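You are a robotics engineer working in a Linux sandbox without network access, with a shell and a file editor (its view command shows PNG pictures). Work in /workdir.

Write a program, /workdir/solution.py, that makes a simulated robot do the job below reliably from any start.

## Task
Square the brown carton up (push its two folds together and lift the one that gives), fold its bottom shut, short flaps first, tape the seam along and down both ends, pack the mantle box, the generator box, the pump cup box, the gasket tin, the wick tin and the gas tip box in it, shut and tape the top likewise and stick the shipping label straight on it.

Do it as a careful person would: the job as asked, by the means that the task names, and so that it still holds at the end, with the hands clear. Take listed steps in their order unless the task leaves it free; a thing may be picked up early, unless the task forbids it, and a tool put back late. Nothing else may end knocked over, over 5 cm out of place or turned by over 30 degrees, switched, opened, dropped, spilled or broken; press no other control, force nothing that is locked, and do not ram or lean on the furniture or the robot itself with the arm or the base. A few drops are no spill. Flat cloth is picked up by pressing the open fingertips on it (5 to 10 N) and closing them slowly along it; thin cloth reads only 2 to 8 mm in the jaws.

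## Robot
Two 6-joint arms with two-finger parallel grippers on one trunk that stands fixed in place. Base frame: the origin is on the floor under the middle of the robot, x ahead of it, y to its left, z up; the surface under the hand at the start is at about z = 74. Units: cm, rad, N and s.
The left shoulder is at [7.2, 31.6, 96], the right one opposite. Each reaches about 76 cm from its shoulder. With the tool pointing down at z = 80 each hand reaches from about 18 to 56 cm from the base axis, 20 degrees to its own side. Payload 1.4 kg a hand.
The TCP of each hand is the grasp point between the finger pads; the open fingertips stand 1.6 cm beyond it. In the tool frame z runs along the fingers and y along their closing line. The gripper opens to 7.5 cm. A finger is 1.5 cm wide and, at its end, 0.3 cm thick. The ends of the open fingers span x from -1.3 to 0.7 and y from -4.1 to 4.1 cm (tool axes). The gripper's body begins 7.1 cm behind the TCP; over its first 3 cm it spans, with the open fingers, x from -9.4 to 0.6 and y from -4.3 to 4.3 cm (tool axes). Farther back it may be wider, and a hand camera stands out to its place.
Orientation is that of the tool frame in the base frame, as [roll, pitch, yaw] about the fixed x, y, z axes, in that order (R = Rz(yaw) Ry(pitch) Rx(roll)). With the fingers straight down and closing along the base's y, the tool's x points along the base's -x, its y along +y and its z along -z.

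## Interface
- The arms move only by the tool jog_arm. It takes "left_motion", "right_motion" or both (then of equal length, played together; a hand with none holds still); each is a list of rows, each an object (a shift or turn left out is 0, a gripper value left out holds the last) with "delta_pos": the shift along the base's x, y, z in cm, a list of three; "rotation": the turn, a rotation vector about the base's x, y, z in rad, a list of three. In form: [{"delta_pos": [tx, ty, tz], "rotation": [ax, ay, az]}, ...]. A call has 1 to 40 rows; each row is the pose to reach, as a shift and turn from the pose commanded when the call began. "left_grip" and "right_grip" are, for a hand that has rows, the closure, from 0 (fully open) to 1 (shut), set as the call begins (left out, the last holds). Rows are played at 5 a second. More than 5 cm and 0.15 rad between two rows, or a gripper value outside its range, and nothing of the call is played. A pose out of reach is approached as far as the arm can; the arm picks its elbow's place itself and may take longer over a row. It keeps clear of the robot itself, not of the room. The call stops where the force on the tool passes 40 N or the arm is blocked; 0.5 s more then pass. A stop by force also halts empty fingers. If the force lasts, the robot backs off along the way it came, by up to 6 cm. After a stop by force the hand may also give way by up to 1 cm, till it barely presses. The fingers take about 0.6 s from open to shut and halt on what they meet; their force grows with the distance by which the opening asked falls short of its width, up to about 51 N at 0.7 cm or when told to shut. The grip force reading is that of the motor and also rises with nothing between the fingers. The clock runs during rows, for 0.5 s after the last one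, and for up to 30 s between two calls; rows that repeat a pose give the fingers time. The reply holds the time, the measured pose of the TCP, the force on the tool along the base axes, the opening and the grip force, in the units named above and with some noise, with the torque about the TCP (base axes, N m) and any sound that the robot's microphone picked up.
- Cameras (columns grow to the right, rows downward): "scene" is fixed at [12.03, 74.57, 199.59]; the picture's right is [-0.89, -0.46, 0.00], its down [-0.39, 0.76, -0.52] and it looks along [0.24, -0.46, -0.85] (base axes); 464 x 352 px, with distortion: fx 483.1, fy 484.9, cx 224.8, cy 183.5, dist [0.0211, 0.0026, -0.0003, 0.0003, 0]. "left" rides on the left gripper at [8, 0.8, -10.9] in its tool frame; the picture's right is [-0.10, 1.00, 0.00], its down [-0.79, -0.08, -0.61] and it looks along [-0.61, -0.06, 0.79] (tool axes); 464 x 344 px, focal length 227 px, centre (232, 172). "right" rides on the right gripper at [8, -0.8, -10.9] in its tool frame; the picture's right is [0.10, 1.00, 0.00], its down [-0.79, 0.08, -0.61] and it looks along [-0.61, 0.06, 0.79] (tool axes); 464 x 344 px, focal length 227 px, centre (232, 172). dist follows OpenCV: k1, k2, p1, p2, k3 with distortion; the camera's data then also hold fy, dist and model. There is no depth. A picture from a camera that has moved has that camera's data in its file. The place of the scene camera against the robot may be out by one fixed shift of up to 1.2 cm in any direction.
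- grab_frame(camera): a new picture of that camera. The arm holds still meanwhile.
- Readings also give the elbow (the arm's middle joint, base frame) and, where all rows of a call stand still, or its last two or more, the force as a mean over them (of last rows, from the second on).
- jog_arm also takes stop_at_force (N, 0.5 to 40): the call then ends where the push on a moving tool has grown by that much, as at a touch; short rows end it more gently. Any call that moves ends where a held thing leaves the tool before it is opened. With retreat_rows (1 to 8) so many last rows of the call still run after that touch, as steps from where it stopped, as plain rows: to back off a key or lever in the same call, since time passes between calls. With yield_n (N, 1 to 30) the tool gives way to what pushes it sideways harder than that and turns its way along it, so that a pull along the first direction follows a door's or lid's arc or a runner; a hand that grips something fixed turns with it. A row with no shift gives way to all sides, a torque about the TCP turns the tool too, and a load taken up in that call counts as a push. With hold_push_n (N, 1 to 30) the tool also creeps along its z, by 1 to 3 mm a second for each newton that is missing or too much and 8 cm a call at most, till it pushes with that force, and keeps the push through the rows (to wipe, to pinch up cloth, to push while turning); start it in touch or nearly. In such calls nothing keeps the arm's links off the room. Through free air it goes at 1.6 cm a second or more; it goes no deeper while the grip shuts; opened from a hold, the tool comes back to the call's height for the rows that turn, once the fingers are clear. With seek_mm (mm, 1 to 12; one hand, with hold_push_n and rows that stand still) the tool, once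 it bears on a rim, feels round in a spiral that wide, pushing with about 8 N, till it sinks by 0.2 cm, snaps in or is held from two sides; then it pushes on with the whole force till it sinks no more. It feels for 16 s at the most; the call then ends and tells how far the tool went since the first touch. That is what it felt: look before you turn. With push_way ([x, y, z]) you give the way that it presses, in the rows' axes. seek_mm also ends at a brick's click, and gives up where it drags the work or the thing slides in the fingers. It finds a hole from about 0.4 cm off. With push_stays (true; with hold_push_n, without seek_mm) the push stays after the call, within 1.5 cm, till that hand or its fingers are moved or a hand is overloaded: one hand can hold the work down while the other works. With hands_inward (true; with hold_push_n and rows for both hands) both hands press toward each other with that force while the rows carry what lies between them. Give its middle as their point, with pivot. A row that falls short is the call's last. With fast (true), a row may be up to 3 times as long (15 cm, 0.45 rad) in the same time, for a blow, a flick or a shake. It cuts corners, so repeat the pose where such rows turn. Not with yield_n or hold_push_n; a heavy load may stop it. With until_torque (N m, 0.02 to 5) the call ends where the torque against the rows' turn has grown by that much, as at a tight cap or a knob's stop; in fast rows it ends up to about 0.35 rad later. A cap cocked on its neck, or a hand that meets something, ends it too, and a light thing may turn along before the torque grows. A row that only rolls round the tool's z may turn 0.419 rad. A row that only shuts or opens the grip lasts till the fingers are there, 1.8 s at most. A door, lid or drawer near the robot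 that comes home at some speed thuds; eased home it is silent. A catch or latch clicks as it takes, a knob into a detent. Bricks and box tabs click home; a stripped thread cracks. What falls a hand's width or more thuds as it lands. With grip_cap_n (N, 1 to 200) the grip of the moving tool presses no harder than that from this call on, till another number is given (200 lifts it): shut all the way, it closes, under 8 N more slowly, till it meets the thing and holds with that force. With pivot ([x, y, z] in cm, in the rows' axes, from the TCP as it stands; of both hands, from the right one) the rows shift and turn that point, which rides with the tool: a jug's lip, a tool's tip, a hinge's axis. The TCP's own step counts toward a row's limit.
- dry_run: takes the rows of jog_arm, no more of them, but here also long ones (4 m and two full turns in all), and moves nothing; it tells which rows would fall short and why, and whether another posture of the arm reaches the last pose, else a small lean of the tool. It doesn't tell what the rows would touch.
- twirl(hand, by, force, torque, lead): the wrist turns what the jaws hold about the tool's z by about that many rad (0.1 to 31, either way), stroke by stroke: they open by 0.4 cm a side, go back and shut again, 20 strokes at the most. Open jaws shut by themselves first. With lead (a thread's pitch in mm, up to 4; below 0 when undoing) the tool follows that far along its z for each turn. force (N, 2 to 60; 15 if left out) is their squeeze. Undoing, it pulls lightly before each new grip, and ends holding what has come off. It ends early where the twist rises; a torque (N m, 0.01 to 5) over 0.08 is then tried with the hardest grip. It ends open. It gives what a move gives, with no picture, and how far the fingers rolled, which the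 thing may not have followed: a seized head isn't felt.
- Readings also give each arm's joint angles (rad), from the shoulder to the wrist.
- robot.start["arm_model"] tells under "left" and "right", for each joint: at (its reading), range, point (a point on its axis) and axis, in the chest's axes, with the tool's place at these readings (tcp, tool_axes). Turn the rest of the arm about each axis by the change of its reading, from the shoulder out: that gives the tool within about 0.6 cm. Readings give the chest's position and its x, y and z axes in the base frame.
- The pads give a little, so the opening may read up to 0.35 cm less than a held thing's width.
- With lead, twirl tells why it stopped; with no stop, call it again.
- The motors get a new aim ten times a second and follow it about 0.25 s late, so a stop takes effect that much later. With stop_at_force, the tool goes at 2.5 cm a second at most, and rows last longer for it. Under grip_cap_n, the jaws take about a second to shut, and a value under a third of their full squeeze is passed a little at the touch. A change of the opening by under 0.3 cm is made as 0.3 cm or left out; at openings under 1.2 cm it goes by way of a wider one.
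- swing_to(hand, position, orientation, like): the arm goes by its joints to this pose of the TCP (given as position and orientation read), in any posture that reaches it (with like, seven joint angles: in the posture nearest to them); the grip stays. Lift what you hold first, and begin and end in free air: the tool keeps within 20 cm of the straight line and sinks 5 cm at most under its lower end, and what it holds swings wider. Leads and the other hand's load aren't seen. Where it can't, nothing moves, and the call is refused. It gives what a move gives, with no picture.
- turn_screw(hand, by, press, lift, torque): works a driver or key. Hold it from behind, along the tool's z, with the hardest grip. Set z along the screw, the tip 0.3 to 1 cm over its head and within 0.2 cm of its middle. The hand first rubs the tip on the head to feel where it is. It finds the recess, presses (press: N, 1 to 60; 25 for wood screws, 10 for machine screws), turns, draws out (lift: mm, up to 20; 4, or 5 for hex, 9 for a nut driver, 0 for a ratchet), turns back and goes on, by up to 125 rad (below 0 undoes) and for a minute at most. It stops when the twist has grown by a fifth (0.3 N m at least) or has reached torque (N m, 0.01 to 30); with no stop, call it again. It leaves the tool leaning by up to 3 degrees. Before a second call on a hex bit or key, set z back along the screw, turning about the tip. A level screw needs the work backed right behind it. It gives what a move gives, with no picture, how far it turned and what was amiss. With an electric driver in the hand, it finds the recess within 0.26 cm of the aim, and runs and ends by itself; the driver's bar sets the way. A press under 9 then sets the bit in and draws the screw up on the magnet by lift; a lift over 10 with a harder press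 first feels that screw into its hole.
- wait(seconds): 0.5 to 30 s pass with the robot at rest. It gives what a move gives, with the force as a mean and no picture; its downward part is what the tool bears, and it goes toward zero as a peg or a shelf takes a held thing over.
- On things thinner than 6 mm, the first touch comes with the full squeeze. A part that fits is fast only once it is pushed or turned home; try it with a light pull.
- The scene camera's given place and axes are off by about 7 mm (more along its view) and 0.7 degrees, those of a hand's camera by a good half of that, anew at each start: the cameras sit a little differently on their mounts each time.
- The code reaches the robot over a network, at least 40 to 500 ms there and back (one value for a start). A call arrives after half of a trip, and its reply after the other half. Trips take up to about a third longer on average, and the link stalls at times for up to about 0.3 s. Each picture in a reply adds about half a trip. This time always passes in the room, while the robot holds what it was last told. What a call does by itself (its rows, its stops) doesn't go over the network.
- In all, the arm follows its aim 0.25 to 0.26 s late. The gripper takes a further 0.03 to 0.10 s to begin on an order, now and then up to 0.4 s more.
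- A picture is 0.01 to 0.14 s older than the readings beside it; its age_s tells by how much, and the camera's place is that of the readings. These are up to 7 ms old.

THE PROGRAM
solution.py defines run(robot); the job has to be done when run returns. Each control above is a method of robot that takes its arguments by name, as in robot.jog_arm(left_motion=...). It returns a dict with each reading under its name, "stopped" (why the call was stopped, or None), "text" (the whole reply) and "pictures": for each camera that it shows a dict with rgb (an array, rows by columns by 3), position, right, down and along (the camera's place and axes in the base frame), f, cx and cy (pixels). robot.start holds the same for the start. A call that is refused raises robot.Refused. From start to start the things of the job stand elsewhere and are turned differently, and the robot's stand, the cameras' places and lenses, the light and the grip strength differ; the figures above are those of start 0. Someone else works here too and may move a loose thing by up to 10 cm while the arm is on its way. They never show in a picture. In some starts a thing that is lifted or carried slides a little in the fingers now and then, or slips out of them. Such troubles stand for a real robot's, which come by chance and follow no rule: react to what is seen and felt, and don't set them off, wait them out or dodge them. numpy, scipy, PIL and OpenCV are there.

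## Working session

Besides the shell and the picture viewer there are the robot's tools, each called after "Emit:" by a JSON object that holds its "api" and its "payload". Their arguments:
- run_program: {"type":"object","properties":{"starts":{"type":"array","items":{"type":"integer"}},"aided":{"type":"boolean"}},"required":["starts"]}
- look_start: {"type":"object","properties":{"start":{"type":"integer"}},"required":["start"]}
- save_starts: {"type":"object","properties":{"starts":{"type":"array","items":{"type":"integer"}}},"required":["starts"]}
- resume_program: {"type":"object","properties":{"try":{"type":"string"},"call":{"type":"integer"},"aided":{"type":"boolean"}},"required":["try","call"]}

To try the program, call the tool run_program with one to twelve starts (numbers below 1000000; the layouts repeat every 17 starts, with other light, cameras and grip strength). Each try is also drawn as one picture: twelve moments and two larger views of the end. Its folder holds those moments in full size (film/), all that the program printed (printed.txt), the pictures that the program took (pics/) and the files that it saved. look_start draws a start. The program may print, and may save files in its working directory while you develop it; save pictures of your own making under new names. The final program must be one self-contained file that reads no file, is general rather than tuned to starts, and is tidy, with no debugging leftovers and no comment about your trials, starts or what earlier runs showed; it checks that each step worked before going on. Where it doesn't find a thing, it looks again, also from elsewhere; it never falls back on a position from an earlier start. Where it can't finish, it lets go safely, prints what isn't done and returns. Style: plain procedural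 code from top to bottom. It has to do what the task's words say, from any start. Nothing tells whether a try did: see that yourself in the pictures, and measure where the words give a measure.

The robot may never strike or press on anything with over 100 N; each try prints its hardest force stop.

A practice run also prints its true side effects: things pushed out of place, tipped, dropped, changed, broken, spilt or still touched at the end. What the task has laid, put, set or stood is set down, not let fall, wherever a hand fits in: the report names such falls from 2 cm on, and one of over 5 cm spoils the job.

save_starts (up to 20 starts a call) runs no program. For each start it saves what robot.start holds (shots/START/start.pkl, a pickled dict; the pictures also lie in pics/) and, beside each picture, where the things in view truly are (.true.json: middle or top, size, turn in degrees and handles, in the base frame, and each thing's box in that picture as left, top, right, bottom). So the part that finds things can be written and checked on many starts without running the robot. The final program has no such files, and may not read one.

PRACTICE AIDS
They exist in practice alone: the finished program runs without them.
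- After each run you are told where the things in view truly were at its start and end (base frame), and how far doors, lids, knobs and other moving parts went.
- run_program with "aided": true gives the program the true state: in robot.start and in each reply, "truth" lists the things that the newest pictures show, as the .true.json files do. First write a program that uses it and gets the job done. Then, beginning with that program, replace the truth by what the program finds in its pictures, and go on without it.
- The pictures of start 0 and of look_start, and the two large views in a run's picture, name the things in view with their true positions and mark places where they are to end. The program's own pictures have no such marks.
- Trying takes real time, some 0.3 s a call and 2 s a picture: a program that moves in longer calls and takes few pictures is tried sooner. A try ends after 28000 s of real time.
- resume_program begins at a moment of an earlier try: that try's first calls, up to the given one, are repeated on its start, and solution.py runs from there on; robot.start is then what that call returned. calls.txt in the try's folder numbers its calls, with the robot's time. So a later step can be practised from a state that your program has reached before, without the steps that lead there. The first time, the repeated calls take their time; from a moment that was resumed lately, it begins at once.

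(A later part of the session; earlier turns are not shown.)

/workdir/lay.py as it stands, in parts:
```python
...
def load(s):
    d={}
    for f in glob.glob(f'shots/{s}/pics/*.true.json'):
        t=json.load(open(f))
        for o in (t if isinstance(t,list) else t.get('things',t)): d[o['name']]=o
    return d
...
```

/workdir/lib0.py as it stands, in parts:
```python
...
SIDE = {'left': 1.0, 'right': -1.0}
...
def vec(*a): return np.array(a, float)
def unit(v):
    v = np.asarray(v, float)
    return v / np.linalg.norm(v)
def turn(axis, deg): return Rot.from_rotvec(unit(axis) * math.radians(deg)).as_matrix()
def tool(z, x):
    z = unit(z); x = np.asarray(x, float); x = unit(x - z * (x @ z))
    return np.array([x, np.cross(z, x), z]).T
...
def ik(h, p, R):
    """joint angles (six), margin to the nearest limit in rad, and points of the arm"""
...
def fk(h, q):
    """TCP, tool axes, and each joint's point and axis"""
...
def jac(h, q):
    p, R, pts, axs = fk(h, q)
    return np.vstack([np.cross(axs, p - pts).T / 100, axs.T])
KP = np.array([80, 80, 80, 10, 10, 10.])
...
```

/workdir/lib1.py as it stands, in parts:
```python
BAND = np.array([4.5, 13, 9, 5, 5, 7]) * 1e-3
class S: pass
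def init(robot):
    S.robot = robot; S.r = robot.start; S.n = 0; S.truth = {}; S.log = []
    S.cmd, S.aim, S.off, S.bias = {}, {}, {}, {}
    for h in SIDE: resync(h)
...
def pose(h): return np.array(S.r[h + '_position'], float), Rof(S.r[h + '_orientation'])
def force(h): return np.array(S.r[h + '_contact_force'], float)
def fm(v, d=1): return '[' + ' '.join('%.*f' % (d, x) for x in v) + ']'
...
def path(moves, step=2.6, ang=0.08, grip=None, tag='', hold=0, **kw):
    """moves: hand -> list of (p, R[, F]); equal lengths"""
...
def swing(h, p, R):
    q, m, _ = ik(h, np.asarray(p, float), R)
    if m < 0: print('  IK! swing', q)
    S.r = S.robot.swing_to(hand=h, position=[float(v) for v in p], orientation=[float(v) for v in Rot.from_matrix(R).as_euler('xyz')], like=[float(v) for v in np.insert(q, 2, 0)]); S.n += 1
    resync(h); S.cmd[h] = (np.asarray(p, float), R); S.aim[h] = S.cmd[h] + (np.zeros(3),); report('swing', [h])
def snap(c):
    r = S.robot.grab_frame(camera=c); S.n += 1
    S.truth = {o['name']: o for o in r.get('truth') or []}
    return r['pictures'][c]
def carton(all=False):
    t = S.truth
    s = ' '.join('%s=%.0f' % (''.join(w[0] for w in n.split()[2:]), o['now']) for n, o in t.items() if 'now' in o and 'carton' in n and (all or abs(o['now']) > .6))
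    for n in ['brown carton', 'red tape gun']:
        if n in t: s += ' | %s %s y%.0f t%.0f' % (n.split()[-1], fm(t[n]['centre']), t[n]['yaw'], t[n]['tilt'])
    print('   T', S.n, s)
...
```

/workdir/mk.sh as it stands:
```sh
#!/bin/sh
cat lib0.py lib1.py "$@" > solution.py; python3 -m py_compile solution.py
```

View /workdir/v/m.png

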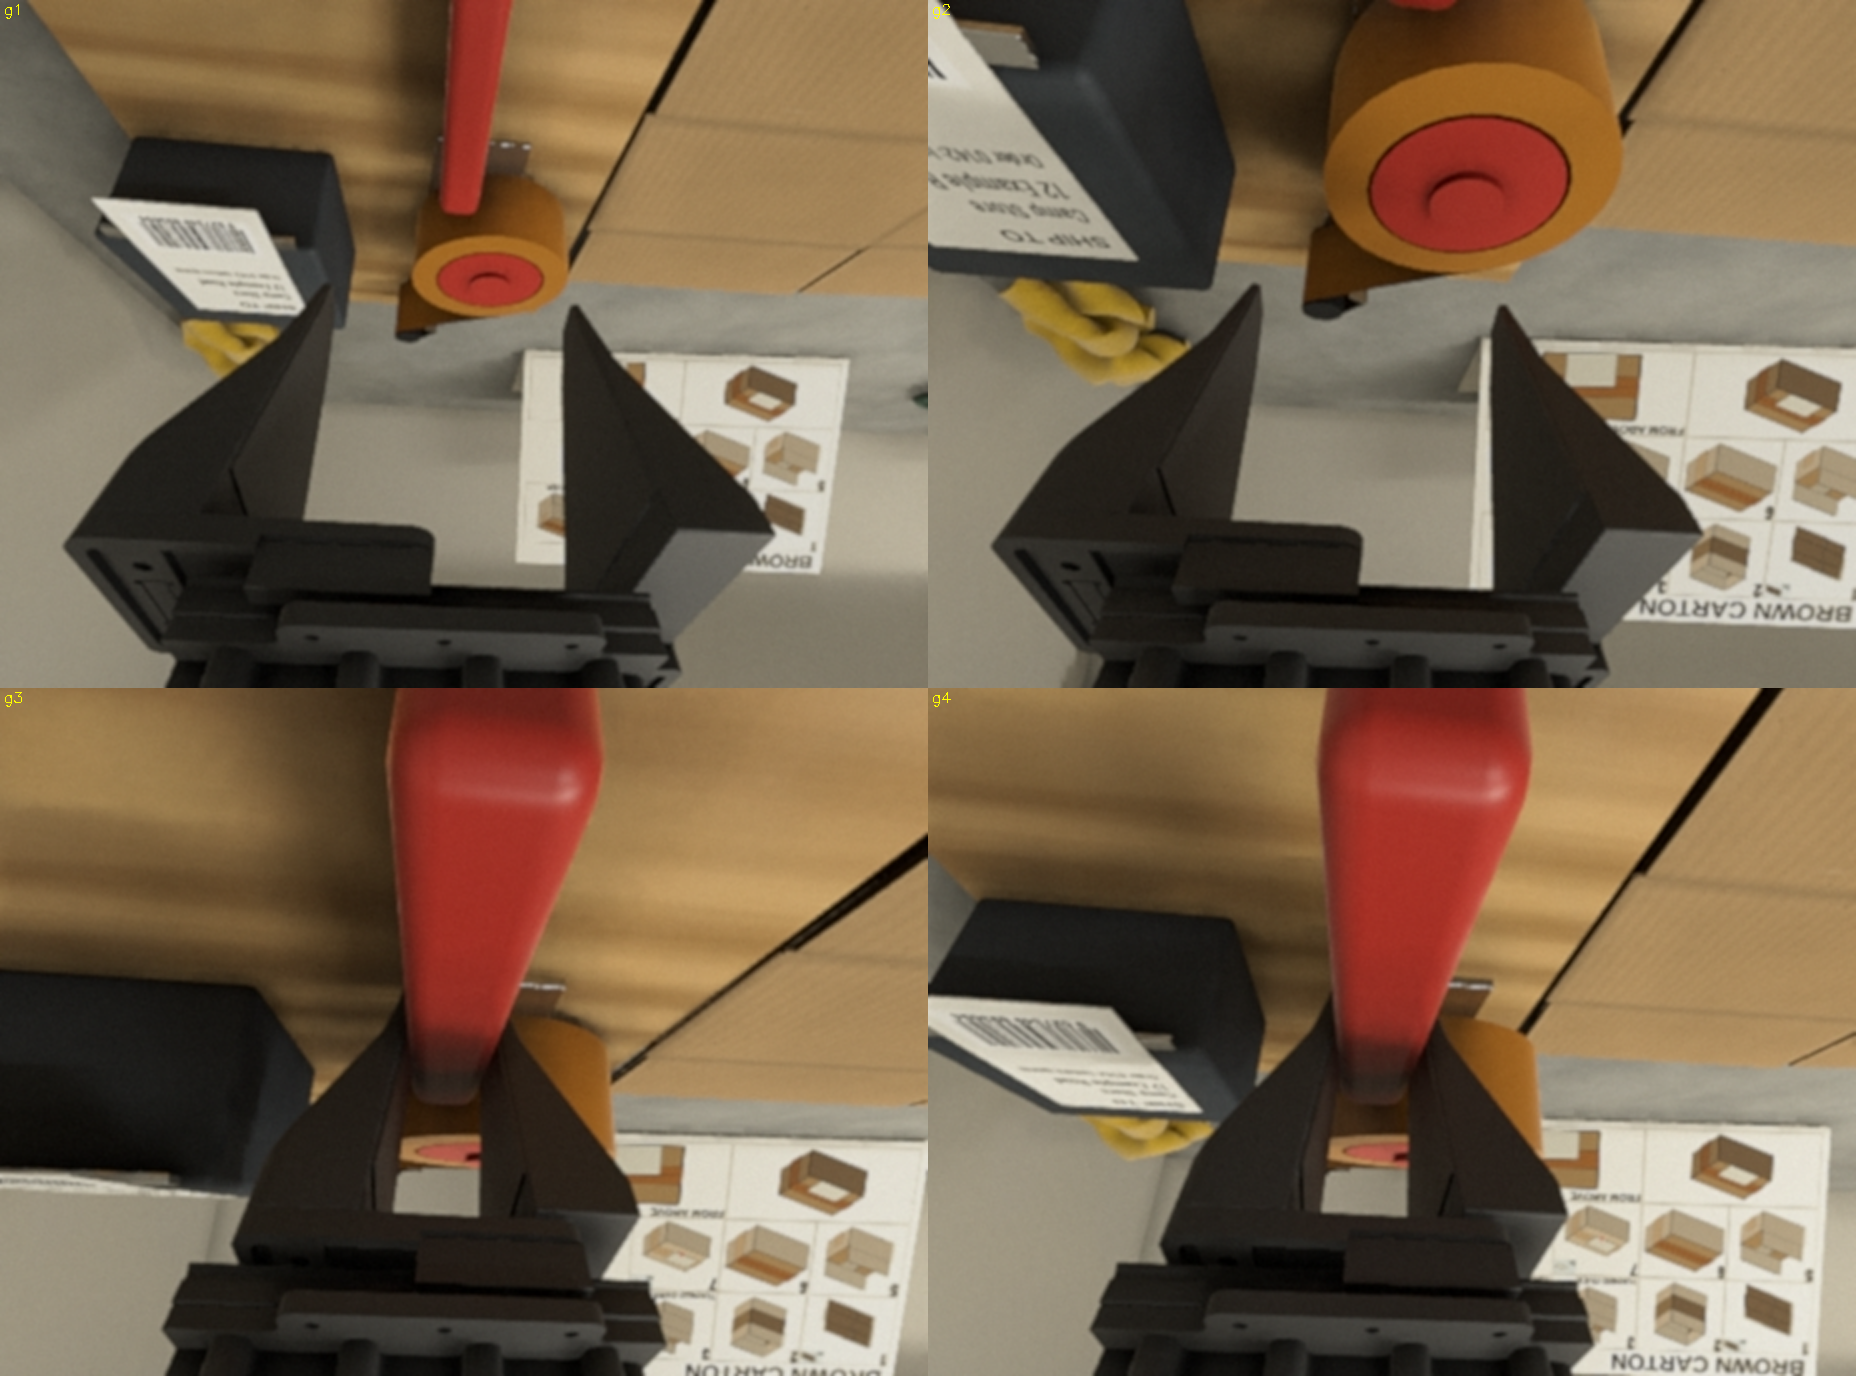

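```bash
cd /workdir; python3 - <<'E'
exec(open('lib0.py').read())
L=pickle.load(open('runs/044_start1/log.pkl','rb'))
r,cmd,aim=L[-1]
h='right'
q=np.delete(np.array(r[h+'_joint angles']),2); qc=ik(h,*cmd[h])[0]; qa=ik(h,*aim[h][:2])[0]
print(q,qc-q,(qa-q)*KP, (qc-qa)*1000)
p,R,pts,axs=fk(h,q); print(p,pts)
tau=(qa-q)*KP
# mg*(x-xj)/100 = -tau
A=np.array([[1,-pts[j][0]] for j in (1,2,3)])
s=np.linalg.lstsq(A,-tau[1:4]*100,rcond=None)[0]; print('mg',s[1],'x',s[0]/s[1], A@s, tau[1:4]*100)
E
```

```text
[0.08 0.4  1.93 0.38 1.6  0.06] [-0.   -0.04 -0.04 -0.04 -0.    0.01] [ 0.17 -2.08 -1.95 -0.45  0.    0.02] [ -3.13 -12.73 -14.25   4.43  -2.09   6.98]
[ 46.01 -27.02  84.05] [[  6.   -30.    95.98]
 [  7.99 -29.84  95.98]
 [ 18.24 -28.99 120.3 ]
 [ 40.04 -27.2  107.74]
 [ 43.1  -26.95 101.01]
 [ 43.1  -26.95 101.01]]
mg 5.363725315962282 x 49.8707858154983 [224.62 169.66  52.71] [-207.7  -194.53  -44.76]
```

```bash
cd /workdir
cat runs/042_start1/calls.txt | tail -25; sed -n '/^def run/,$p' runs/039_start1/solution.py;  cat runs/039_start1/printed.txt | cut -c1-220; tail -5 runs/042_start1/printed.txt
```

```text
27 57.1 s grab_frame
28 59.1 s jog_arm
29 59.4 s grab_frame
30 61.4 s jog_arm
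31 61.6 s grab_frame
32 64.3 s jog_arm
33 64.5 s grab_frame
34 66.4 s jog_arm
35 66.6 s grab_frame
36 68.7 s jog_arm
37 69.0 s grab_frame
38 71.4 s jog_arm
39 71.6 s grab_frame
40 75.8 s jog_arm
41 76.0 s grab_frame
42 78.1 s jog_arm
43 78.3 s grab_frame
44 80.2 s jog_arm
45 82.3 s jog_arm
46 82.5 s grab_frame
47 84.3 s jog_arm
48 89.7 s jog_arm
49 89.9 s grab_frame
50 110.8 s wait
51 111.0 s grab_frame
def run(robot):
    init(robot)
    o,B=back()
    p,R=pose('left')
    g=B.T@(p-o); Rg=B.T@R
    n=unit(B[:,1]*[1,1,0]); m=np.cross(Z,n)
    fold=p.copy(); fold[2]=74.3
    fold=fold-4*n
    def at(t,F):
        t=math.radians(t); a,b=g[0]-4+15*math.cos(t),15*math.sin(t); al=math.atan2(b,a)
        u=Z*math.cos(al)-m*math.sin(al)
        return fold+math.hypot(a,b)*Z, np.array([u,n,np.cross(u,n)]).T@Rg, -F*Z
    q=at(2,0)
    go('left',q[0]+1.5*Z,q[1],step=.8);go('left',*q,step=.4);back()
    for t,F in [(2,12),(15,18),(25,18),(40,15),(60,12),(90,10),(110,10)]:
        go('left',*at(t,F),step=.6,ang=.04,tag=str(t)); o,B=back()
        print('     g',fm(B.T@(pose('left')[0]-o)))
        if S.truth['brown carton back wall']['now']>173 and t>=25: return
    for t,F in [(90,0),(70,0),(50,0)]:
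        go('left',*at(t,F),step=.6,ang=.04,tag=str(t)); o,B=back()
   T 1 rbf=-1 bbf=-1 rw=2 bw=178 btf=-1 lw=2
  IK! left  [46.0 9.0 104.6] [0.52 0.19 2.60 -1.55 1.68 -0.04]
  IK! left  [45.4 9.3 104.2] [0.53 0.23 2.63 -1.65 1.68 -0.03]
  IK! left  [44.8 9.6 103.8] [0.53 0.28 2.66 -1.76 1.69 -0.03]
  IK! left  [44.2 9.8 103.4] [0.54 0.33 2.69 -1.87 1.70 -0.03]
2  l p[45.8 9.2 104.0] e[1.6 -0.6 0.6] a[4 7 -0] F[1 0 3] w0.27  left hand out of reach, approached as far as the arm can: row 4 (row 4: joint 4 at its end (1 is at the shoulder); short by 2.2 cm and 0.035 rad)
  IK! left  [45.6 9.3 103.7] [0.52 0.19 2.63 -1.56 1.68 -0.03]
  IK! left  [45.3 9.4 103.4] [0.53 0.22 2.64 -1.63 1.68 -0.03]
  IK! left  [45.1 9.5 103.1] [0.53 0.26 2.65 -1.69 1.68 -0.03]
  IK! left  [44.9 9.6 102.8] [0.53 0.29 2.67 -1.76 1.69 -0.03]
  IK! left  [44.7 9.7 102.5] [0.53 0.33 2.67 -1.82 1.69 -0.03]
  IK! left  [44.4 9.8 102.2] [0.53 0.37 2.68 -1.89 1.69 -0.03]
  IK! left  [44.2 9.8 101.9] [0.54 0.41 2.69 -1.96 1.70 -0.03]
3  l p[46.0 8.6 101.3] e[1.8 -1.2 -0.6] a[6 9 -0] F[3 -2 1] w0.27 stopped in row 7 (left hand): the force on the tool passed its limit at 40 N (the readings are from after the  
   T 4 rbf=-2 rw=2 bw=178 rtf=1 btf=-1
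  IK! left 2 [45.7 8.8 101.4] [0.54 0.25 2.62 -1.57 1.70 -0.03]
  IK! left 2 [45.5 9.0 101.5] [0.54 0.28 2.64 -1.64 1.70 -0.03]
  IK! left 2 [45.2 9.1 101.6] [0.54 0.30 2.65 -1.70 1.70 -0.03]
  IK! left 2 [45.0 9.3 101.7] [0.54 0.33 2.66 -1.76 1.70 -0.03]
  IK! left 2 [44.7 9.5 101.7] [0.54 0.35 2.67 -1.83 1.70 -0.03]
  IK! left 2 [44.5 9.7 101.8] [0.54 0.38 2.68 -1.89 1.70 -0.03]
  IK! left 2 [44.2 9.8 101.9] [0.54 0.41 2.69 -1.96 1.70 -0.03]
5 2 l p[46.0 8.6 101.3] e[1.8 -1.2 -0.6] a[6 9 -0] F[2 -1 2] w0.27 stopped in row 5 (left hand): the force on the tool passed its limit at 40 N (the readings are from after the  
   T 6 rbf=-2 rw=2 bw=178 rtf=1 btf=-1
     g [16.3 -10.5 0.6]
  IK! left 15 [45.8 8.7 101.3] [0.54 0.25 2.62 -1.56 1.69 -0.05]
  IK! left 15 [45.7 8.8 101.4] [0.54 0.27 2.63 -1.60 1.68 -0.06]
  IK! left 15 [45.5 9.0 101.4] [0.54 0.28 2.64 -1.65 1.68 -0.07]
  IK! left 15 [45.3 9.1 101.5] [0.53 0.30 2.65 -1.69 1.67 -0.08]
  IK! left 15 [45.1 9.2 101.5] [0.53 0.32 2.66 -1.74 1.67 -0.09]
  IK! left 15 [44.9 9.3 101.5] [0.53 0.34 2.67 -1.78 1.66 -0.10]
  IK! left 15 [44.7 9.5 101.6] [0.53 0.36 2.67 -1.83 1.65 -0.11]
  IK! left 15 [44.6 9.6 101.6] [0.53 0.38 2.68 -1.87 1.65 -0.12]
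  IK! left 15 [44.4 9.7 101.6] [0.53 0.40 2.69 -1.92 1.64 -0.13]
  IK! left 15 [44.2 9.8 101.7] [0.52 0.42 2.69 -1.96 1.63 -0.13]
7 15 l p[46.1 8.6 101.2] e[1.9 -1.3 -0.4] a[3 10 1] F[2 -2 2] w0.27 stopped in row 6 (left hand): the force on the tool passed its limit at 40 N (the readings are from after the  
   T 8 rbf=-2 bbf=1 rw=8 bw=172 rtf=1 btf=-1
     g [16.2 -10.6 0.3]
  IK! left 25 [45.9 8.7 101.2] [0.53 0.26 2.62 -1.56 1.66 -0.11]
  IK! left 25 [45.7 8.8 101.2] [0.53 0.27 2.63 -1.60 1.65 -0.13]
  IK! left 25 [45.5 9.0 101.2] [0.53 0.29 2.64 -1.65 1.65 -0.14]
  IK! left 25 [45.4 9.1 101.3] [0.53 0.31 2.65 -1.70 1.64 -0.15]
  IK! left 25 [45.2 9.2 101.3] [0.53 0.33 2.66 -1.74 1.63 -0.16]
  IK! left 25 [45.0 9.3 101.3] [0.52 0.35 2.67 -1.79 1.62 -0.17]
  IK! left 25 [44.8 9.5 101.3] [0.52 0.37 2.67 -1.84 1.61 -0.18]
  IK! left 25 [44.6 9.6 101.3] [0.52 0.39 2.68 -1.88 1.60 -0.20]
  IK! left 25 [44.4 9.7 101.3] [0.52 0.41 2.69 -1.93 1.60 -0.21]
  IK! left 25 [44.2 9.8 101.3] [0.51 0.44 2.69 -1.98 1.59 -0.22]
9 25 l p[46.5 8.9 100.8] e[2.3 -1.0 -0.5] a[5 10 2] F[4 -0 1] w0.27 stopped in row 6 (left hand): the force on the tool passed its limit at 40 N (the readings are from after the  
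   T 10 bbf=2 rbf=-2 bw=159 rw=21 rtf=1 btf=-1
     g [16.3 -10.7 -0.1]
  IK! left 40 [46.2 9.0 100.7] [0.52 0.28 2.62 -1.56 1.62 -0.23]
  IK! left 40 [45.9 9.1 100.7] [0.52 0.30 2.63 -1.62 1.60 -0.25]
  IK! left 40 [45.7 9.2 100.6] [0.52 0.32 2.64 -1.68 1.59 -0.26]
  IK! left 40 [45.4 9.3 100.6] [0.51 0.34 2.65 -1.73 1.58 -0.28]
  IK! left 40 [45.2 9.4 100.5] [0.51 0.37 2.66 -1.79 1.57 -0.29]
  IK! left 40 [44.9 9.5 100.4] [0.51 0.40 2.67 -1.84 1.56 -0.30]
  IK! left 40 [44.7 9.6 100.4] [0.51 0.42 2.68 -1.90 1.54 -0.32]
  IK! left 40 [44.4 9.7 100.3] [0.50 0.45 2.69 -1.95 1.53 -0.33]
  IK! left 40 [44.2 9.8 100.3] [0.50 0.48 2.69 -2.01 1.51 -0.34]
11 40 l p[43.1 10.2 86.5] e[-1.1 0.4 -13.8] a[18 27 -0] F[1 -1 29] w0.29  
   T 12 bbf=-26 bw=63 rbf=-1 lw=117 rw=117 | carton [51.4 -7.9 84.0] y-97 t63
     g [16.3 -10.6 2.6]
  IK! left 60 [44.2 9.8 99.9] [0.49 0.50 2.69 -2.02 1.50 -0.38]
  IK! left 60 [44.2 9.8 99.5] [0.49 0.52 2.69 -2.03 1.48 -0.41]
  IK! left 60 [44.2 9.8 99.1] [0.49 0.54 2.69 -2.04 1.46 -0.44]
  IK! left 60 [44.2 9.8 98.6] [0.48 0.55 2.69 -2.05 1.44 -0.48]
  IK! left 60 [44.2 9.8 98.2] [0.48 0.57 2.69 -2.06 1.42 -0.51]
13 60 l p[43.4 9.5 84.9] e[-0.8 -0.3 -13.4] a[18 26 -1] F[3 -6 31] w0.29  
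   T 14 bbf=-21 bw=52 rbf=-1 lw=128 rw=128 | carton [48.9 -9.1 83.0] y-108 t53
     g [15.9 -11.0 1.8]
  IK! left 90 [44.2 9.8 97.7] [0.48 0.60 2.69 -2.08 1.41 -0.55]
  IK! left 90 [44.2 9.8 97.2] [0.47 0.62 2.69 -2.09 1.39 -0.58]
  IK! left 90 [44.2 9.8 96.6] [0.47 0.65 2.68 -2.10 1.38 -0.62]
  IK! left 90 [44.2 9.8 96.1] [0.47 0.67 2.68 -2.12 1.36 -0.65]
  IK! left 90 [44.2 9.8 95.5] [0.46 0.70 2.68 -2.13 1.35 -0.69]
  IK! left 90 [44.2 9.8 95.0] [0.46 0.72 2.67 -2.14 1.33 -0.72]
  IK! left 90 [44.2 9.8 94.4] [0.46 0.74 2.67 -2.15 1.32 -0.76]
  IK! left 90 [44.2 9.8 93.9] [0.45 0.76 2.67 -2.15 1.30 -0.79]
15 90 l p[44.6 8.6 84.3] e[0.4 -1.2 -9.6] a[12 26 -1] F[2 -1 1] w0.28 stopped in row 7 (left hand): the force on the tool passed its limit at 40 N (the readings are from after the  
   T 16 bbf=-16 bw=45 rbf=-1 lw=135 rw=135 | carton [47.6 -9.7 81.9] y-117 t44
     g [16.6 -10.9 1.4]
  IK! left 110 [44.6 8.7 84.7] [0.48 0.65 2.63 -1.54 1.32 -0.80]
  IK! left 110 [44.6 8.8 85.1] [0.48 0.67 2.63 -1.59 1.32 -0.81]
  IK! left 110 [44.5 8.9 85.6] [0.48 0.69 2.64 -1.65 1.32 -0.83]
  IK! left 110 [44.5 9.0 86.0] [0.48 0.71 2.65 -1.70 1.31 -0.85]
  IK! left 110 [44.5 9.1 86.4] [0.47 0.73 2.65 -1.76 1.31 -0.86]
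  IK! left 110 [44.4 9.1 86.8] [0.47 0.75 2.65 -1.81 1.30 -0.88]
  IK! left 110 [44.4 9.2 87.3] [0.47 0.77 2.66 -1.86 1.30 -0.90]
  IK! left 110 [44.4 9.3 87.7] [0.47 0.79 2.66 -1.91 1.29 -0.91]
  IK! left 110 [44.4 9.4 88.1] [0.46 0.81 2.65 -1.96 1.28 -0.93]
  IK! left 110 [44.3 9.5 88.6] [0.46 0.83 2.65 -2.01 1.28 -0.95]
  IK! left 110 [44.3 9.6 89.0] [0.45 0.85 2.65 -2.06 1.27 -0.96]
  IK! left 110 [44.3 9.7 89.4] [0.45 0.87 2.64 -2.11 1.26 -0.97]
  IK! left 110 [44.2 9.8 89.8] [0.45 0.89 2.64 -2.15 1.25 -0.99]
  IK! left 110 [44.2 9.8 90.3] [0.44 0.91 2.63 -2.19 1.24 -1.00]
17 110 l p[45.0 8.6 84.2] e[0.8 -1.2 -6.1] a[4 28 2] F[5 -1 1] w0.28 stopped in row 8 (left hand): the force on the tool passed its limit at 40 N (the readings are from after the  
   T 18 bbf=-13 lbf=1 bw=45 rbf=-1 lw=135 rw=135 | carton [46.5 -9.7 81.6] y-123 t42
     g [16.5 -11.1 0.9]
  IK! left 90 [44.9 8.8 85.3] [0.47 0.66 2.62 -1.57 1.30 -0.83]
  IK! left 90 [44.9 8.8 85.9] [0.47 0.67 2.63 -1.61 1.30 -0.83]
  IK! left 90 [44.8 8.9 86.4] [0.47 0.67 2.64 -1.65 1.30 -0.83]
  IK! left 90 [44.8 9.0 87.0] [0.47 0.68 2.65 -1.70 1.30 -0.82]
  IK! left 90 [44.7 9.0 87.6] [0.47 0.68 2.65 -1.74 1.30 -0.82]
  IK! left 90 [44.7 9.1 88.2] [0.46 0.69 2.66 -1.78 1.30 -0.82]
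  IK! left 90 [44.6 9.2 88.7] [0.46 0.70 2.66 -1.82 1.30 -0.82]
  IK! left 90 [44.6 9.3 89.3] [0.46 0.70 2.67 -1.86 1.30 -0.81]
  IK! left 90 [44.5 9.3 89.9] [0.46 0.71 2.67 -1.90 1.30 -0.81]
  IK! left 90 [44.5 9.4 90.5] [0.46 0.72 2.67 -1.94 1.30 -0.81]
  IK! left 90 [44.4 9.5 91.0] [0.46 0.73 2.67 -1.98 1.30 -0.81]
  IK! left 90 [44.4 9.6 91.6] [0.46 0.73 2.67 -2.01 1.30 -0.80]
  IK! left 90 [44.3 9.6 92.2] [0.46 0.74 2.67 -2.05 1.30 -0.80]
  IK! left 90 [44.3 9.7 92.8] [0.46 0.75 2.67 -2.08 1.30 -0.80]
  IK! left 90 [44.2 9.8 93.3] [0.45 0.76 2.67 -2.12 1.30 -0.80]
  IK! left 90 [44.2 9.8 93.9] [0.45 0.76 2.67 -2.15 1.30 -0.79]
19 90 l p[44.9 9.3 83.2] e[0.7 -0.5 -10.7] a[14 26 -1] F[8 -4 34] w0.32  
   T 20 bbf=-12 lbf=2 bw=45 rbf=-1 lw=135 rw=135 | carton [46.7 -9.4 82.0] y-122 t45
  IK! left 70 [44.2 9.8 94.4] [0.46 0.74 2.67 -2.14 1.32 -0.76]
  IK! left 70 [44.2 9.8 94.9] [0.46 0.72 2.67 -2.14 1.33 -0.73]
  IK! left 70 [44.2 9.8 95.4] [0.46 0.70 2.68 -2.13 1.34 -0.70]
  IK! left 70 [44.2 9.8 95.9] [0.46 0.68 2.68 -2.12 1.35 -0.66]
  IK! left 70 [44.2 9.8 96.5] [0.47 0.65 2.68 -2.10 1.37 -0.63]
  IK! left 70 [44.2 9.8 97.0] [0.47 0.63 2.69 -2.09 1.38 -0.60]
21 70 l p[43.8 10.1 84.3] e[-0.4 0.2 -12.6] a[19 25 -1] F[8 -2 10] w0.29  
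   T 22 bbf=-14 lbf=1 bw=48 rbf=-1 lw=132 rw=132 | carton [46.7 -8.4 82.4] y-118 t48
  IK! left 50 [44.2 9.8 97.4] [0.47 0.61 2.69 -2.08 1.40 -0.57]
  IK! left 50 [44.2 9.8 97.9] [0.48 0.59 2.69 -2.07 1.42 -0.53]
  IK! left 50 [44.2 9.8 98.4] [0.48 0.57 2.69 -2.06 1.43 -0.50]
  IK! left 50 [44.2 9.8 98.9] [0.48 0.54 2.69 -2.05 1.45 -0.46]
  IK! left 50 [44.2 9.8 99.3] [0.49 0.52 2.69 -2.03 1.47 -0.43]
23 50 l p[43.5 10.8 86.2] e[-0.6 0.9 -13.1] a[16 27 0] F[3 0 3] w0.27  
   T 24 bbf=-16 bw=61 lbf=1 rbf=-1 lw=119 rw=119 | carton [48.5 -7.8 83.9] y-109 t61
    ~~~~^^^^^^^^^^^^^^^^^^^^^^^^^^^^^^^^^^^^^^^^^^^^^^^^^^^^^^^^^^^^^^^^^^
  File "solution.py", line 115, in path
    if m < -.03: raise RuntimeError('IK %s %s %s %s' % (h, tag, fm(p), fm(q, 2)))
                 ^^^^^^^^^^^^^^^^^^^^^^^^^^^^^^^^^^^^^^^^^^^^^^^^^^^^^^^^^^^^^^^^
RuntimeError: IK right # [40.9 0.9 103.8] [0.77 0.91 0.24 1.74 1.89 0.89]
```

View /workdir/runs/042_start1/film.png

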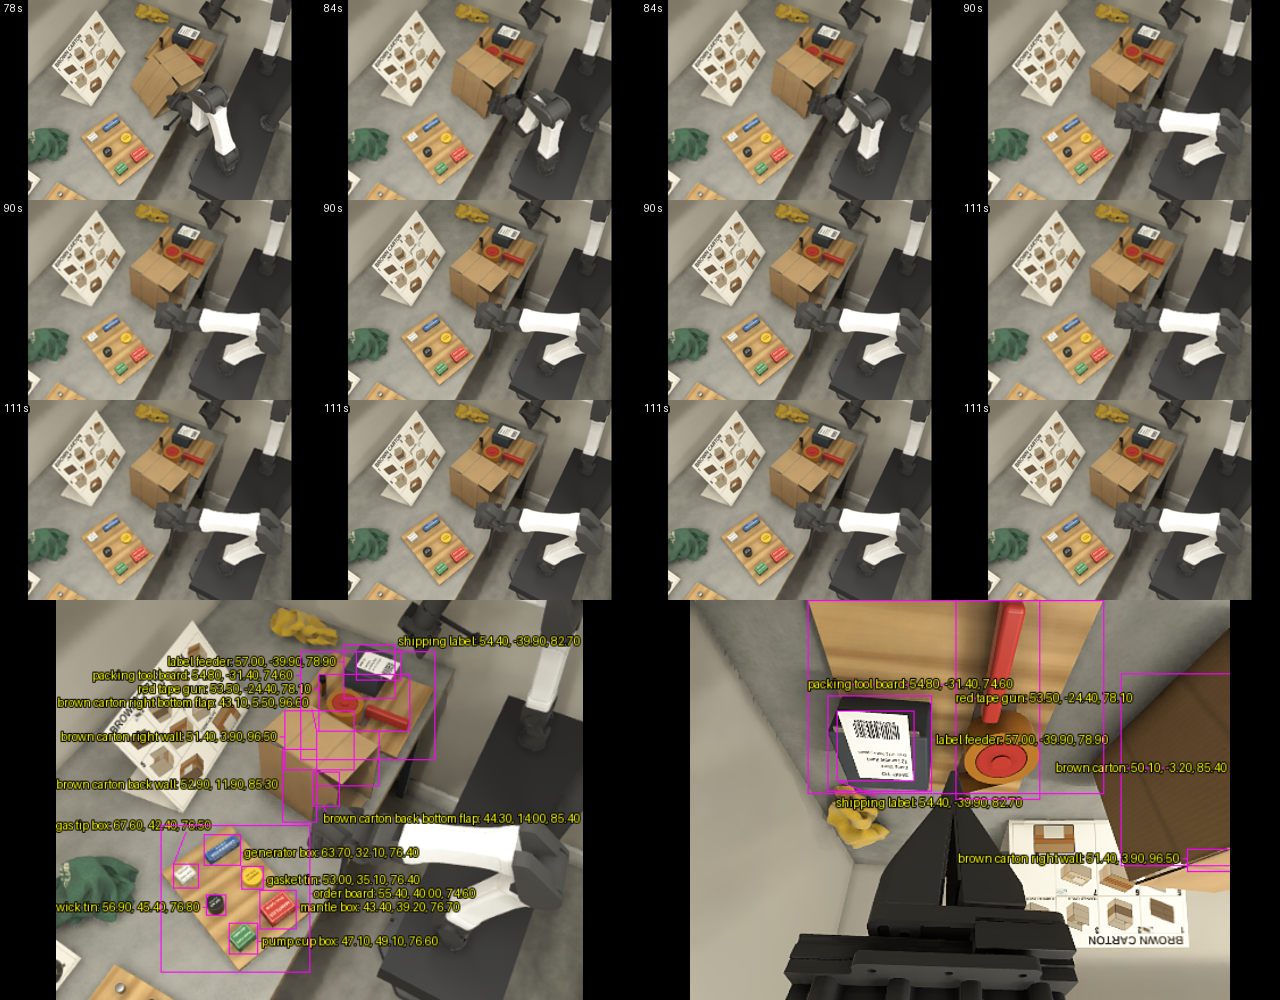

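```bash
cd /workdir; cat >> lib1.py <<'E'
def box(cam='scene'):
    """centre and axes u,n,m of the squared carton"""
    snap(cam); carton()
    o=S.truth['brown carton back wall']; n=-unit(o['axis']); d=np.array(o['pivot'])-o['centre']; d-=n*(d@n)
    u=turn(n,-.9)@unit(d); m=np.cross(u,n); t=math.radians(180-o['now'])
    return np.array(o['centre'])-7.5*(u*math.cos(t)+m*math.sin(t))-.18*m, np.array([u,n,m]).T
def margin(h,L): return min(ik(h,np.asarray(w[0],float),w[1])[1] for w in L)
E
cat > an6.py <<'E'
exec(open('lib0.py').read())
def hand(h,C,A,off,tilt,flip,gap=0):
    # A: columns fwd,left,up carried with the box
    s=SIDE[h]; f,w,up=A.T; t=math.radians(tilt)
    z=-s*w*math.cos(t)+f*math.sin(t); R=tool(z,flip*f)
    return C+A@off+s*w*(7.85+gap)-1.5*z,R
if __name__=='__main__':
  for C in [(51.5,4.3),(45,0),(45,-8),(50,-8),(40,-5)]:
   for tilt in (20,30):
    for flip in (1,-1):
        out=[]
        for h in SIDE:
            ms=[ik(h,*hand(h,vec(*C,z),turn(Y,a),vec(0,0,2),tilt,flip))[1] for a,z in [(0,85.3),(0,92),(30,92),(60,92),(90,92),(90,86.7),(90,79.5)]]
            out.append(np.round(ms,2))
        print(C,tilt,flip,*out)
E
python3 an6.py
```

```text
(51.5, 4.3) 20 1 [-0.08  0.13  0.37  0.34  0.32  0.32  0.32] [-0.02  0.18  0.58  0.49  0.38  0.38  0.38]
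(51.5, 4.3) 20 -1 [0.2  0.3  0.3  0.31 0.31 0.31 0.31] [0.22 0.38 0.31 0.15 0.04 0.04 0.04]
(51.5, 4.3) 30 1 [-0.16  0.07  0.59  0.55  0.42  0.5   0.5 ] [-0.08  0.13  0.72  0.69  0.48  0.55  0.55]
(51.5, 4.3) 30 -1 [0.09 0.27 0.49 0.49 0.48 0.49 0.49] [0.12 0.3  0.33 0.21 0.14 0.14 0.14]
(45, 0) 20 1 [-0.3  -0.03  0.51  0.43  0.35  0.35  0.35] [-0.3  -0.03  0.51  0.43  0.35  0.35  0.35]
(45, 0) 20 -1 [-0.02  0.19  0.38  0.29  0.24  0.24  0.24] [-0.02  0.19  0.38  0.29  0.24  0.24  0.24]
(45, 0) 30 1 [-0.38 -0.08  0.56  0.64  0.52  0.52  0.52] [-0.38 -0.08  0.56  0.64  0.52  0.52  0.52]
(45, 0) 30 -1 [-0.12  0.1   0.39  0.31  0.28  0.28  0.28] [-0.12  0.1   0.39  0.31  0.28  0.28  0.28]
(45, -8) 20 1 [-0.19  0.05  0.64  0.6   0.45  0.45  0.45] [-0.33 -0.05  0.28  0.3   0.32  0.32  0.32]
(45, -8) 20 -1 [ 0.04  0.23  0.24  0.   -0.2  -0.2  -0.2 ] [-0.01  0.19  0.22  0.27  0.33  0.33  0.33]
(45, -8) 30 1 [-0.24  0.02  0.69  0.8   0.6   0.6   0.6 ] [-0.44 -0.13  0.51  0.5   0.47  0.49  0.49]
(45, -8) 30 -1 [-0.06  0.15  0.27  0.08 -0.05 -0.05 -0.05] [-0.13  0.1   0.4   0.45  0.5   0.5   0.5 ]
(50, -8) 20 1 [-0.03  0.17  0.67  0.56  0.43  0.43  0.43] [-0.13  0.09  0.28  0.3   0.28  0.32  0.32]
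(50, -8) 20 -1 [ 0.2   0.36  0.25  0.04 -0.15 -0.15 -0.15] [0.16 0.21 0.23 0.28 0.3  0.33 0.33]
(50, -8) 30 1 [-0.08  0.14  0.77  0.76  0.58  0.58  0.58] [-0.23  0.02  0.51  0.5   0.32  0.49  0.49]
(50, -8) 30 -1 [ 0.1   0.28  0.28  0.11 -0.   -0.   -0.  ] [0.05 0.24 0.41 0.45 0.36 0.49 0.49]
(40, -5) 20 1 [-0.43 -0.12  0.46  0.58  0.43  0.43  0.43] [-0.56 -0.21  0.37  0.34  0.32  0.32  0.32]
(40, -5) 20 -1 [-0.16  0.08  0.26  0.05 -0.12 -0.12 -0.12] [-0.2   0.04  0.28  0.3   0.32  0.32  0.32]
(40, -5) 30 1 [-0.48 -0.16  0.45  0.79  0.59  0.59  0.59] [-0.68 -0.29  0.34  0.56  0.5   0.5   0.5 ]
(40, -5) 30 -1 [-0.27 -0.01  0.28  0.12  0.01  0.01  0.01] [-0.32 -0.05  0.47  0.48  0.49  0.49  0.49]
```

```bash
cd /workdir; cat > an6.py <<'E'
exec(open('lib0.py').read())
def hand(h,C,A,off,tilt,dl,gap=0):
    s=SIDE[h]; f,w,up=A.T; t=math.radians(tilt); f=turn(w,dl)@f
    z=-s*w*math.cos(t)+f*math.sin(t); R=tool(z,f)
    return C+A@off+s*w*(7.85+gap)-1.5*z,R
for C in [(51.5,4.3),(45,0),(45,-8),(50,-8),(42,-5)]:
   for dl in (10,20,30):
        out=[]
        for h in SIDE:
            ms=[ik(h,*hand(h,vec(*C,z),turn(Y,a),vec(0,0,3),30+a/6,dl))[1] for a,z in [(0,85.3),(0,92),(30,92),(60,92),(90,92),(90,86.7),(90,79.5)]]
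            out.append(np.round(ms,2))
        print(C,dl,*out)
E
python3 an6.py
cat > e9.py <<'E'
def hand(h,C,A,off,tilt,gap=0,F=0,dl=20):
    s=SIDE[h]; f,w,up=A.T; t=math.radians(tilt); f=turn(w,dl)@f
    z=-s*w*math.cos(t)+f*math.sin(t); R=tool(z,f)
    return C+A@off+s*w*(7.85+gap)-1.5*z,R,-s*w*F
def both(L,**kw):
    return path({h:[f(h) for f in L] for h in SIDE},**kw)
def run(robot):
    init(robot)
    C,B=box(); print(C,B)
    w=unit(B[:,2]*[1,1,0]); A=np.array([np.cross(w,Z),w,Z]).T; off=vec(0,0,3)
    for h in SIDE:
        p,R,_=hand(h,C,A,off,30,6); swing(h,p+6*Z,R)
    both([lambda h:hand(h,C,A,off,30,6),lambda h:hand(h,C,A,off,30,2)],grip={'left':.35,'right':.35},tag='pre',step=1.5)
    both([lambda h:hand(h,C,A,off,30,0)],step=.4,tag='#')
    both([lambda h:hand(h,C,A,off,30,0,7)],step=.4,hold=2,tag='sq')
    box()
    C2=vec(46,-4,93)
    both([lambda h:hand(h,vec(*C[:2],93),A,off,30,0,7)],step=1,tag='up');box()
    both([lambda h,a=a:hand(h,C2,turn(Y,a),off,30+a/9,0,7) for a in (20,45,70,90)],step=1.5,ang=.07,tag='rot');print(*box())
    C2[2]=86.5
    both([lambda h:hand(h,C2,turn(Y,90),off,40,0,7)],step=.6,tag='down',hold=2);print(*box())
    both([lambda h:hand(h,C2,turn(Y,90),off,40,0,0),lambda h:hand(h,C2,turn(Y,90),off,40,4,0)],step=.8,tag='rel');print(*box())
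E
./mk.sh e9.py
```

```text
(51.5, 4.3) 10 [ 0.13  0.4   0.63  0.7  -0.19 -0.08  0.12] [ 0.16  0.41  0.79  0.83 -0.27 -0.1   0.04]
(51.5, 4.3) 20 [ 0.42  0.56  0.66  0.58 -0.54 -0.39 -0.27] [ 0.39  0.65  0.84  0.52 -0.61 -0.46 -0.34]
(51.5, 4.3) 30 [ 0.6   0.6   0.65  0.21 -0.86 -0.73 -0.64] [ 0.64  0.73  0.79  0.17 -0.93 -0.81 -0.71]
(45, 0) 10 [-0.09  0.26  0.7   0.8   0.3   0.49  0.71] [-0.09  0.26  0.7   0.8   0.3   0.49  0.71]
(45, 0) 20 [ 0.2   0.46  0.8   0.75 -0.1   0.16  0.36] [ 0.2   0.46  0.8   0.75 -0.1   0.16  0.36]
(45, 0) 30 [ 0.48  0.54  0.75  0.62 -0.39 -0.29 -0.15] [ 0.48  0.54  0.75  0.62 -0.39 -0.29 -0.15]
(45, -8) 10 [0.01 0.3  0.82 0.92 0.25 0.43 0.58] [-0.07  0.31  0.55  0.61  0.13  0.32  0.54]
(45, -8) 20 [ 0.24  0.55  0.95  0.84 -0.07  0.09  0.22] [ 0.31  0.42  0.56  0.61 -0.24 -0.    0.22]
(45, -8) 30 [ 0.49  0.66  0.91  0.68 -0.38 -0.24 -0.13] [ 0.45  0.51  0.57  0.39 -0.55 -0.45 -0.24]
(50, -8) 10 [ 0.15  0.4   0.84  0.89 -0.2  -0.04  0.1 ] [ 0.11  0.4   0.54  0.59 -0.25  0.06  0.26]
(50, -8) 20 [ 0.37  0.63  0.91  0.58 -0.54 -0.39 -0.26] [ 0.44  0.5   0.55  0.55 -0.4  -0.3  -0.17]
(50, -8) 30 [ 0.61  0.77  0.86  0.24 -0.85 -0.72 -0.62] [ 0.51  0.51  0.56  0.22 -0.71 -0.58 -0.49]
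(42, -5) 10 [-0.13  0.23  0.66  0.9   0.5   0.69  0.76] [-0.22  0.23  0.56  0.73  0.31  0.49  0.72]
(42, -5) 20 [0.13 0.42 0.78 0.82 0.2  0.4  0.59] [0.15 0.3  0.68 0.71 0.02 0.21 0.43]
(42, -5) 30 [ 0.41  0.5   0.88  0.75 -0.27  0.04  0.23] [ 0.32  0.4   0.67  0.56 -0.35 -0.11  0.11]
```

Emit:
{"api": "resume_program", "payload": {"try": "runs/042_start1", "call": 48, "aided": true}}

```text
start 1: the program crashed; ended at 102 s after 9 calls; force stops 0; side effects: or carton is still touched; or carton back is still touched; picture: runs/045_start1/film.png
truly, at the start (base frame, cm): brown carton middle [51.4, 10.1, 74.2], turned -88.0 degrees; mantle box middle [43.4, 39.2, 76.7], turned 67.0 degrees; brown carton inside top [46.9, 9.9, 81.8], turned -88.0 degrees; generator box middle [63.7, 32.1, 76.4], turned 68.0 degrees; pump cup box middle [47.1, 49.1, 76.6], turned 72.0 degrees; gasket tin middle [53.0, 35.1, 76.4], turned 67.0 degrees; wick tin middle [56.9, 45.4, 76.8], turned 72.0 degrees; gas tip box middle [67.6, 42.4, 76.5], turned 72.0 degrees; shipping label middle [54.4, -39.9, 82.7], turned -89.0 degrees; brown carton back bottom flap middle [43.0, -5.2, 75.1], turned to 0.0 degrees (shut 90.0, open 0.0); brown carton front bottom flap middle [42.5, 9.8, 74.2], turned to 0.0 degrees (shut 90.0, open 0.0); brown carton left bottom flap middle [42.8, 13.3, 74.8], turned to 0.0 degrees (shut 90.0, open 0.0); brown carton back wall middle [51.9, -4.9, 75.1], turned to 178.0 degrees (shut 90.0, open 0.0); brown carton left wall middle [51.3, 13.6, 74.8], turned to 2.0 degrees (shut 90.0, open 0.0); brown carton back top flap middle [60.7, -4.7, 75.1], turned to 0.0 degrees (shut 90.0, open 0.0); red tape gun middle [53.5, -24.4,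 78.1], turned 1.0 degrees
truly, at the end (base frame, cm): brown carton middle [50.2, -3.4, 92.2], turned -49.0 degrees; mantle box middle [43.4, 39.2, 76.7], turned 67.0 degrees; brown carton inside top [47.1, 4.9, 92.3], turned -49.0 degrees; generator box middle [63.7, 32.1, 76.4], turned 68.0 degrees; pump cup box middle [47.1, 49.1, 76.6], turned 72.0 degrees; gasket tin middle [53.0, 35.1, 76.4], turned 67.0 degrees; wick tin middle [56.9, 45.4, 76.8], turned 72.0 degrees; gas tip box middle [67.6, 42.4, 76.5], turned 72.0 degrees; shipping label middle [54.4, -39.9, 82.7], turned -89.0 degrees; brown carton back wall middle [52.8, 11.7, 93.0], turned to 92.7 degrees (shut 90.0, open 0.0); brown carton back bottom flap middle [44.1, 13.8, 93.1], turned to -8.3 degrees (shut 90.0, open 0.0); brown carton front bottom flap middle [41.4, -1.9, 92.2], turned to -0.0 degrees (shut 90.0, open 0.0); brown carton front top flap middle [58.9, -4.8, 92.1], turned to 1.1 degrees (shut 90.0, open 0.0); brown carton right wall middle [51.6, 4.1, 103.7], turned to 87.3 degrees (shut 90.0, open 0.0); brown carton back top flap middle [61.5, 10.3, 92.9], turned to -1.1 degrees (shut 90.0, open 0.0); brown carton right bottom flap middle [43.2, 5.5, 103.9], turned to -1.2 degrees (shut 90.0, open 0.0)
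truly, parts that move: brown carton back bottom flap turns from 90 (shut) to 0 (open) degrees: 0 at the start, -16 to 0 on the way, -8.3 at the end; brown carton front bottom flap turns from 90 (shut) to 0 (open) degrees: 0 at the start, 0 to 0 on the way, -0 at the end; brown carton left bottom flap turns from 90 (shut) to 0 (open) degrees: 0 at the start, 0 to 1.3 on the way, 1.3 at the end; brown carton back wall turns from 90 (shut) to 0 (open) degrees: 178 at the start, 61.1 to 178 on the way, 92.7 at the end; brown carton left wall turns from 90 (shut) to 0 (open) degrees: 2 at the start, 2 to 118.9 on the way, 92.2 at the end; brown carton back top flap turns from 90 (shut) to 0 (open) degrees: 0 at the start, -1.2 to 0 on the way, -1.1 at the end; brown carton right bottom flap turns from 90 (shut) to 0 (open) degrees: -1.2 at the start, -1.2 to -1.2 on the way, -1.2 at the end; brown carton right wall turns from 90 (shut) to 0 (open) degrees: 118.9 at the start, 87.3 to 118.9 on the way, 87.3 at the end
   T 1 bbf=-8 rbf=-1 bw=88 rw=92 | carton [50.1 -3.2 85.4] y-100 t88 | gun [53.5 -24.4 78.1] y1 t0
[51.51  4.35 85.28] [[-0.01  0.98  0.18]
 [-0.04 -0.18  0.98]
 [ 1.   -0.    0.04]]
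2 swing l p[53.3 19.6 94.5] e[-0.2 0.2 -0.1] a[-0 1 1] F[-5 -1 2] w5.26  
3 swing r p[48.4 -10.6 95.1] e[0.3 -0.2 0.5] a[0 -0 -1] F[2 1 -1] w0.00  
4 pre l p[52.7 15.4 88.5] e[-0.1 0.0 -0.0] a[-0 0 -0] F[2 3 1] w4.87
4 pre r p[48.8 -6.4 88.5] e[-0.0 0.1 0.0] a[0 -0 0] F[-3 -3 3] w4.87  
6 sq l p[52.1 13.5 88.1] e[-0.3 -0.0 -0.5] a[-0 1 -0] F[1 7 1] w4.89
6 sq r p[49.2 -4.4 88.7] e[-0.0 0.1 0.1] a[0 -0 0] F[-4 -8 4] w4.87  
   T 7 bw=89 bbf=-8 ftf=1 btf=-1 rw=91 rbf=-1 rtf=1 | carton [50.2 -3.2 85.4] y-100 t89
8 up l p[52.2 13.3 95.8] e[-0.3 -0.2 -0.5] a[-0 1 -0] F[1 6 -3] w4.89
8 up r p[49.1 -4.6 95.7] e[-0.0 -0.1 -0.5] a[-0 1 -0] F[-0 -7 -7] w4.86  
   T 9 bw=93 bbf=-8 ftf=1 rw=87 btf=-1 rbf=-1 | carton [50.2 -3.4 92.2] y-49 t90
Traceback (most recent call last):
  File "solution.py", line 210, in run
    both([lambda h,a=a:hand(h,C2,turn(Y,a),off,30+a/9,0,7) for a in (20,45,70,90)],step=1.5,ang=.07,tag='rot');print(*box())
    ~~~~^^^^^^^^^^^^^^^^^^^^^^^^^^^^^^^^^^^^^^^^^^^^^^^^^^^^^^^^^^^^^^^^^^^^^^^^^^^^^^^^^^^^^^^^^^^^^^^^^^^^^^
  File "solution.py", line 197, in both
    return path({h:[f(h) for f in L] for h in SIDE},**kw)
  File "solution.py", line 115, in path
    if m < -.03: raise RuntimeError('IK %s %s %s %s' % (h, tag, fm(p), fm(q, 2)))
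                 ^^^^^^^^^^^^^^^^^^^^^^^^^^^^^^^^^^^^^^^^^^^^^^^^^^^^^^^^^^^^^^^^
RuntimeError: IK left rot [49.3 5.0 93.9] [0.30 1.20 0.24 1.67 0.65 -1.09]
```

```bash
cd /workdir; cat >> lib1.py <<'E'
def both(L,**kw):
    return path({h:[f(h) for f in L] for h in SIDE},**kw)
def effort(h):
    """force that the hand exerts, from the joints' deflection"""
    q=ik(h,*pose(h))[0]; d=ik(h,*S.cmd[h])[0]-q; d=d-np.clip(d,-BAND*.7,BAND*.7); J=jac(h,q)[:3].T
    return np.linalg.lstsq(J/(KP*BAND)[:,None],d/BAND,rcond=None)[0]
E
cat > e9.py <<'E'
def hand(h,C,A,off,tilt,gap=0,F=0,dl=10):
    s=SIDE[h]; f,w,up=A.T; t=math.radians(tilt); f=turn(w,dl)@f
    z=-s*w*math.cos(t)+f*math.sin(t); R=tool(z,f)
    return C+A@off+s*w*(7.85+gap)-1.5*z,R,-s*w*F
def run(robot):
    init(robot)
    C,B=box()
    w=unit(B[:,2]*[1,1,0]); A=np.array([np.cross(w,Z),w,Z]).T; off=vec(0,0,3)
    for h in SIDE:
        p,R,_=hand(h,C,A,off,30,6); swing(h,p+6*Z,R)
    both([lambda h:hand(h,C,A,off,30,6),lambda h:hand(h,C,A,off,30,2)],grip={'left':.35,'right':.35},tag='#',step=1.5)
    both([lambda h:hand(h,C,A,off,30,0),lambda h:hand(h,C,A,off,30,0,7)],step=.4,hold=2,tag='#')
    C2=vec(45,-5,92.5)
    both([lambda h:hand(h,vec(*C[:2],92.5),A,off,30,0,7)]+[lambda h,a=a:hand(h,C2,turn(Y,a),off,30+a/9,0,7) for a in (20,45,70,90)],step=1.5,ang=.07,tag='rot');print(*box())
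    C2[2]=86.7
    both([lambda h:hand(h,C2,turn(Y,90),off,40,0,7)],step=.6,tag='down',hold=2);print(*box())
    both([lambda h:hand(h,C2,turn(Y,90),off,40,0,0),lambda h:hand(h,C2,turn(Y,90),off,40,4,0)],step=.8,tag='#')
    C,B=box();print(C,B)
    w=unit(B[:,2]*[1,1,0]); f=np.cross(w,Z); H=vec(*C[:2],91.7)
    def at(h,a,gap=0,rho=5.3):
        s=SIDE[h]; o=s*w; r=math.radians(a); l=math.radians(55-a/5)
        z=unit(-o*math.sin(l)-Z*math.cos(l)+.25*f); R=tool(z,o)
        return H+7.5*o+s*2*f+rho*(Z*math.cos(r)-o*math.sin(r))+(.8+gap)*(o*math.cos(r)+Z*math.sin(r))-1.5*z,R
    both([lambda h:at(h,0,4)],grip={'left':1,'right':1},tag='#')
    both([lambda h:at(h,0,0)],step=.6,tag='#')
    for a in (15,30,50,70,90,110):
        if not both([lambda h:at(h,a-8),lambda h:at(h,a)],step=.5,tag='#'): break
        print(a,fm(effort('left')),fm(force('left')),fm(effort('right')),fm(force('right')));box()
    both([lambda h:(pose(h)[0]+10*Z+SIDE[h]*8*w,at(h,30)[1])],tag='#');box()
E
./mk.sh e9.py
```

```text
(no output)
```

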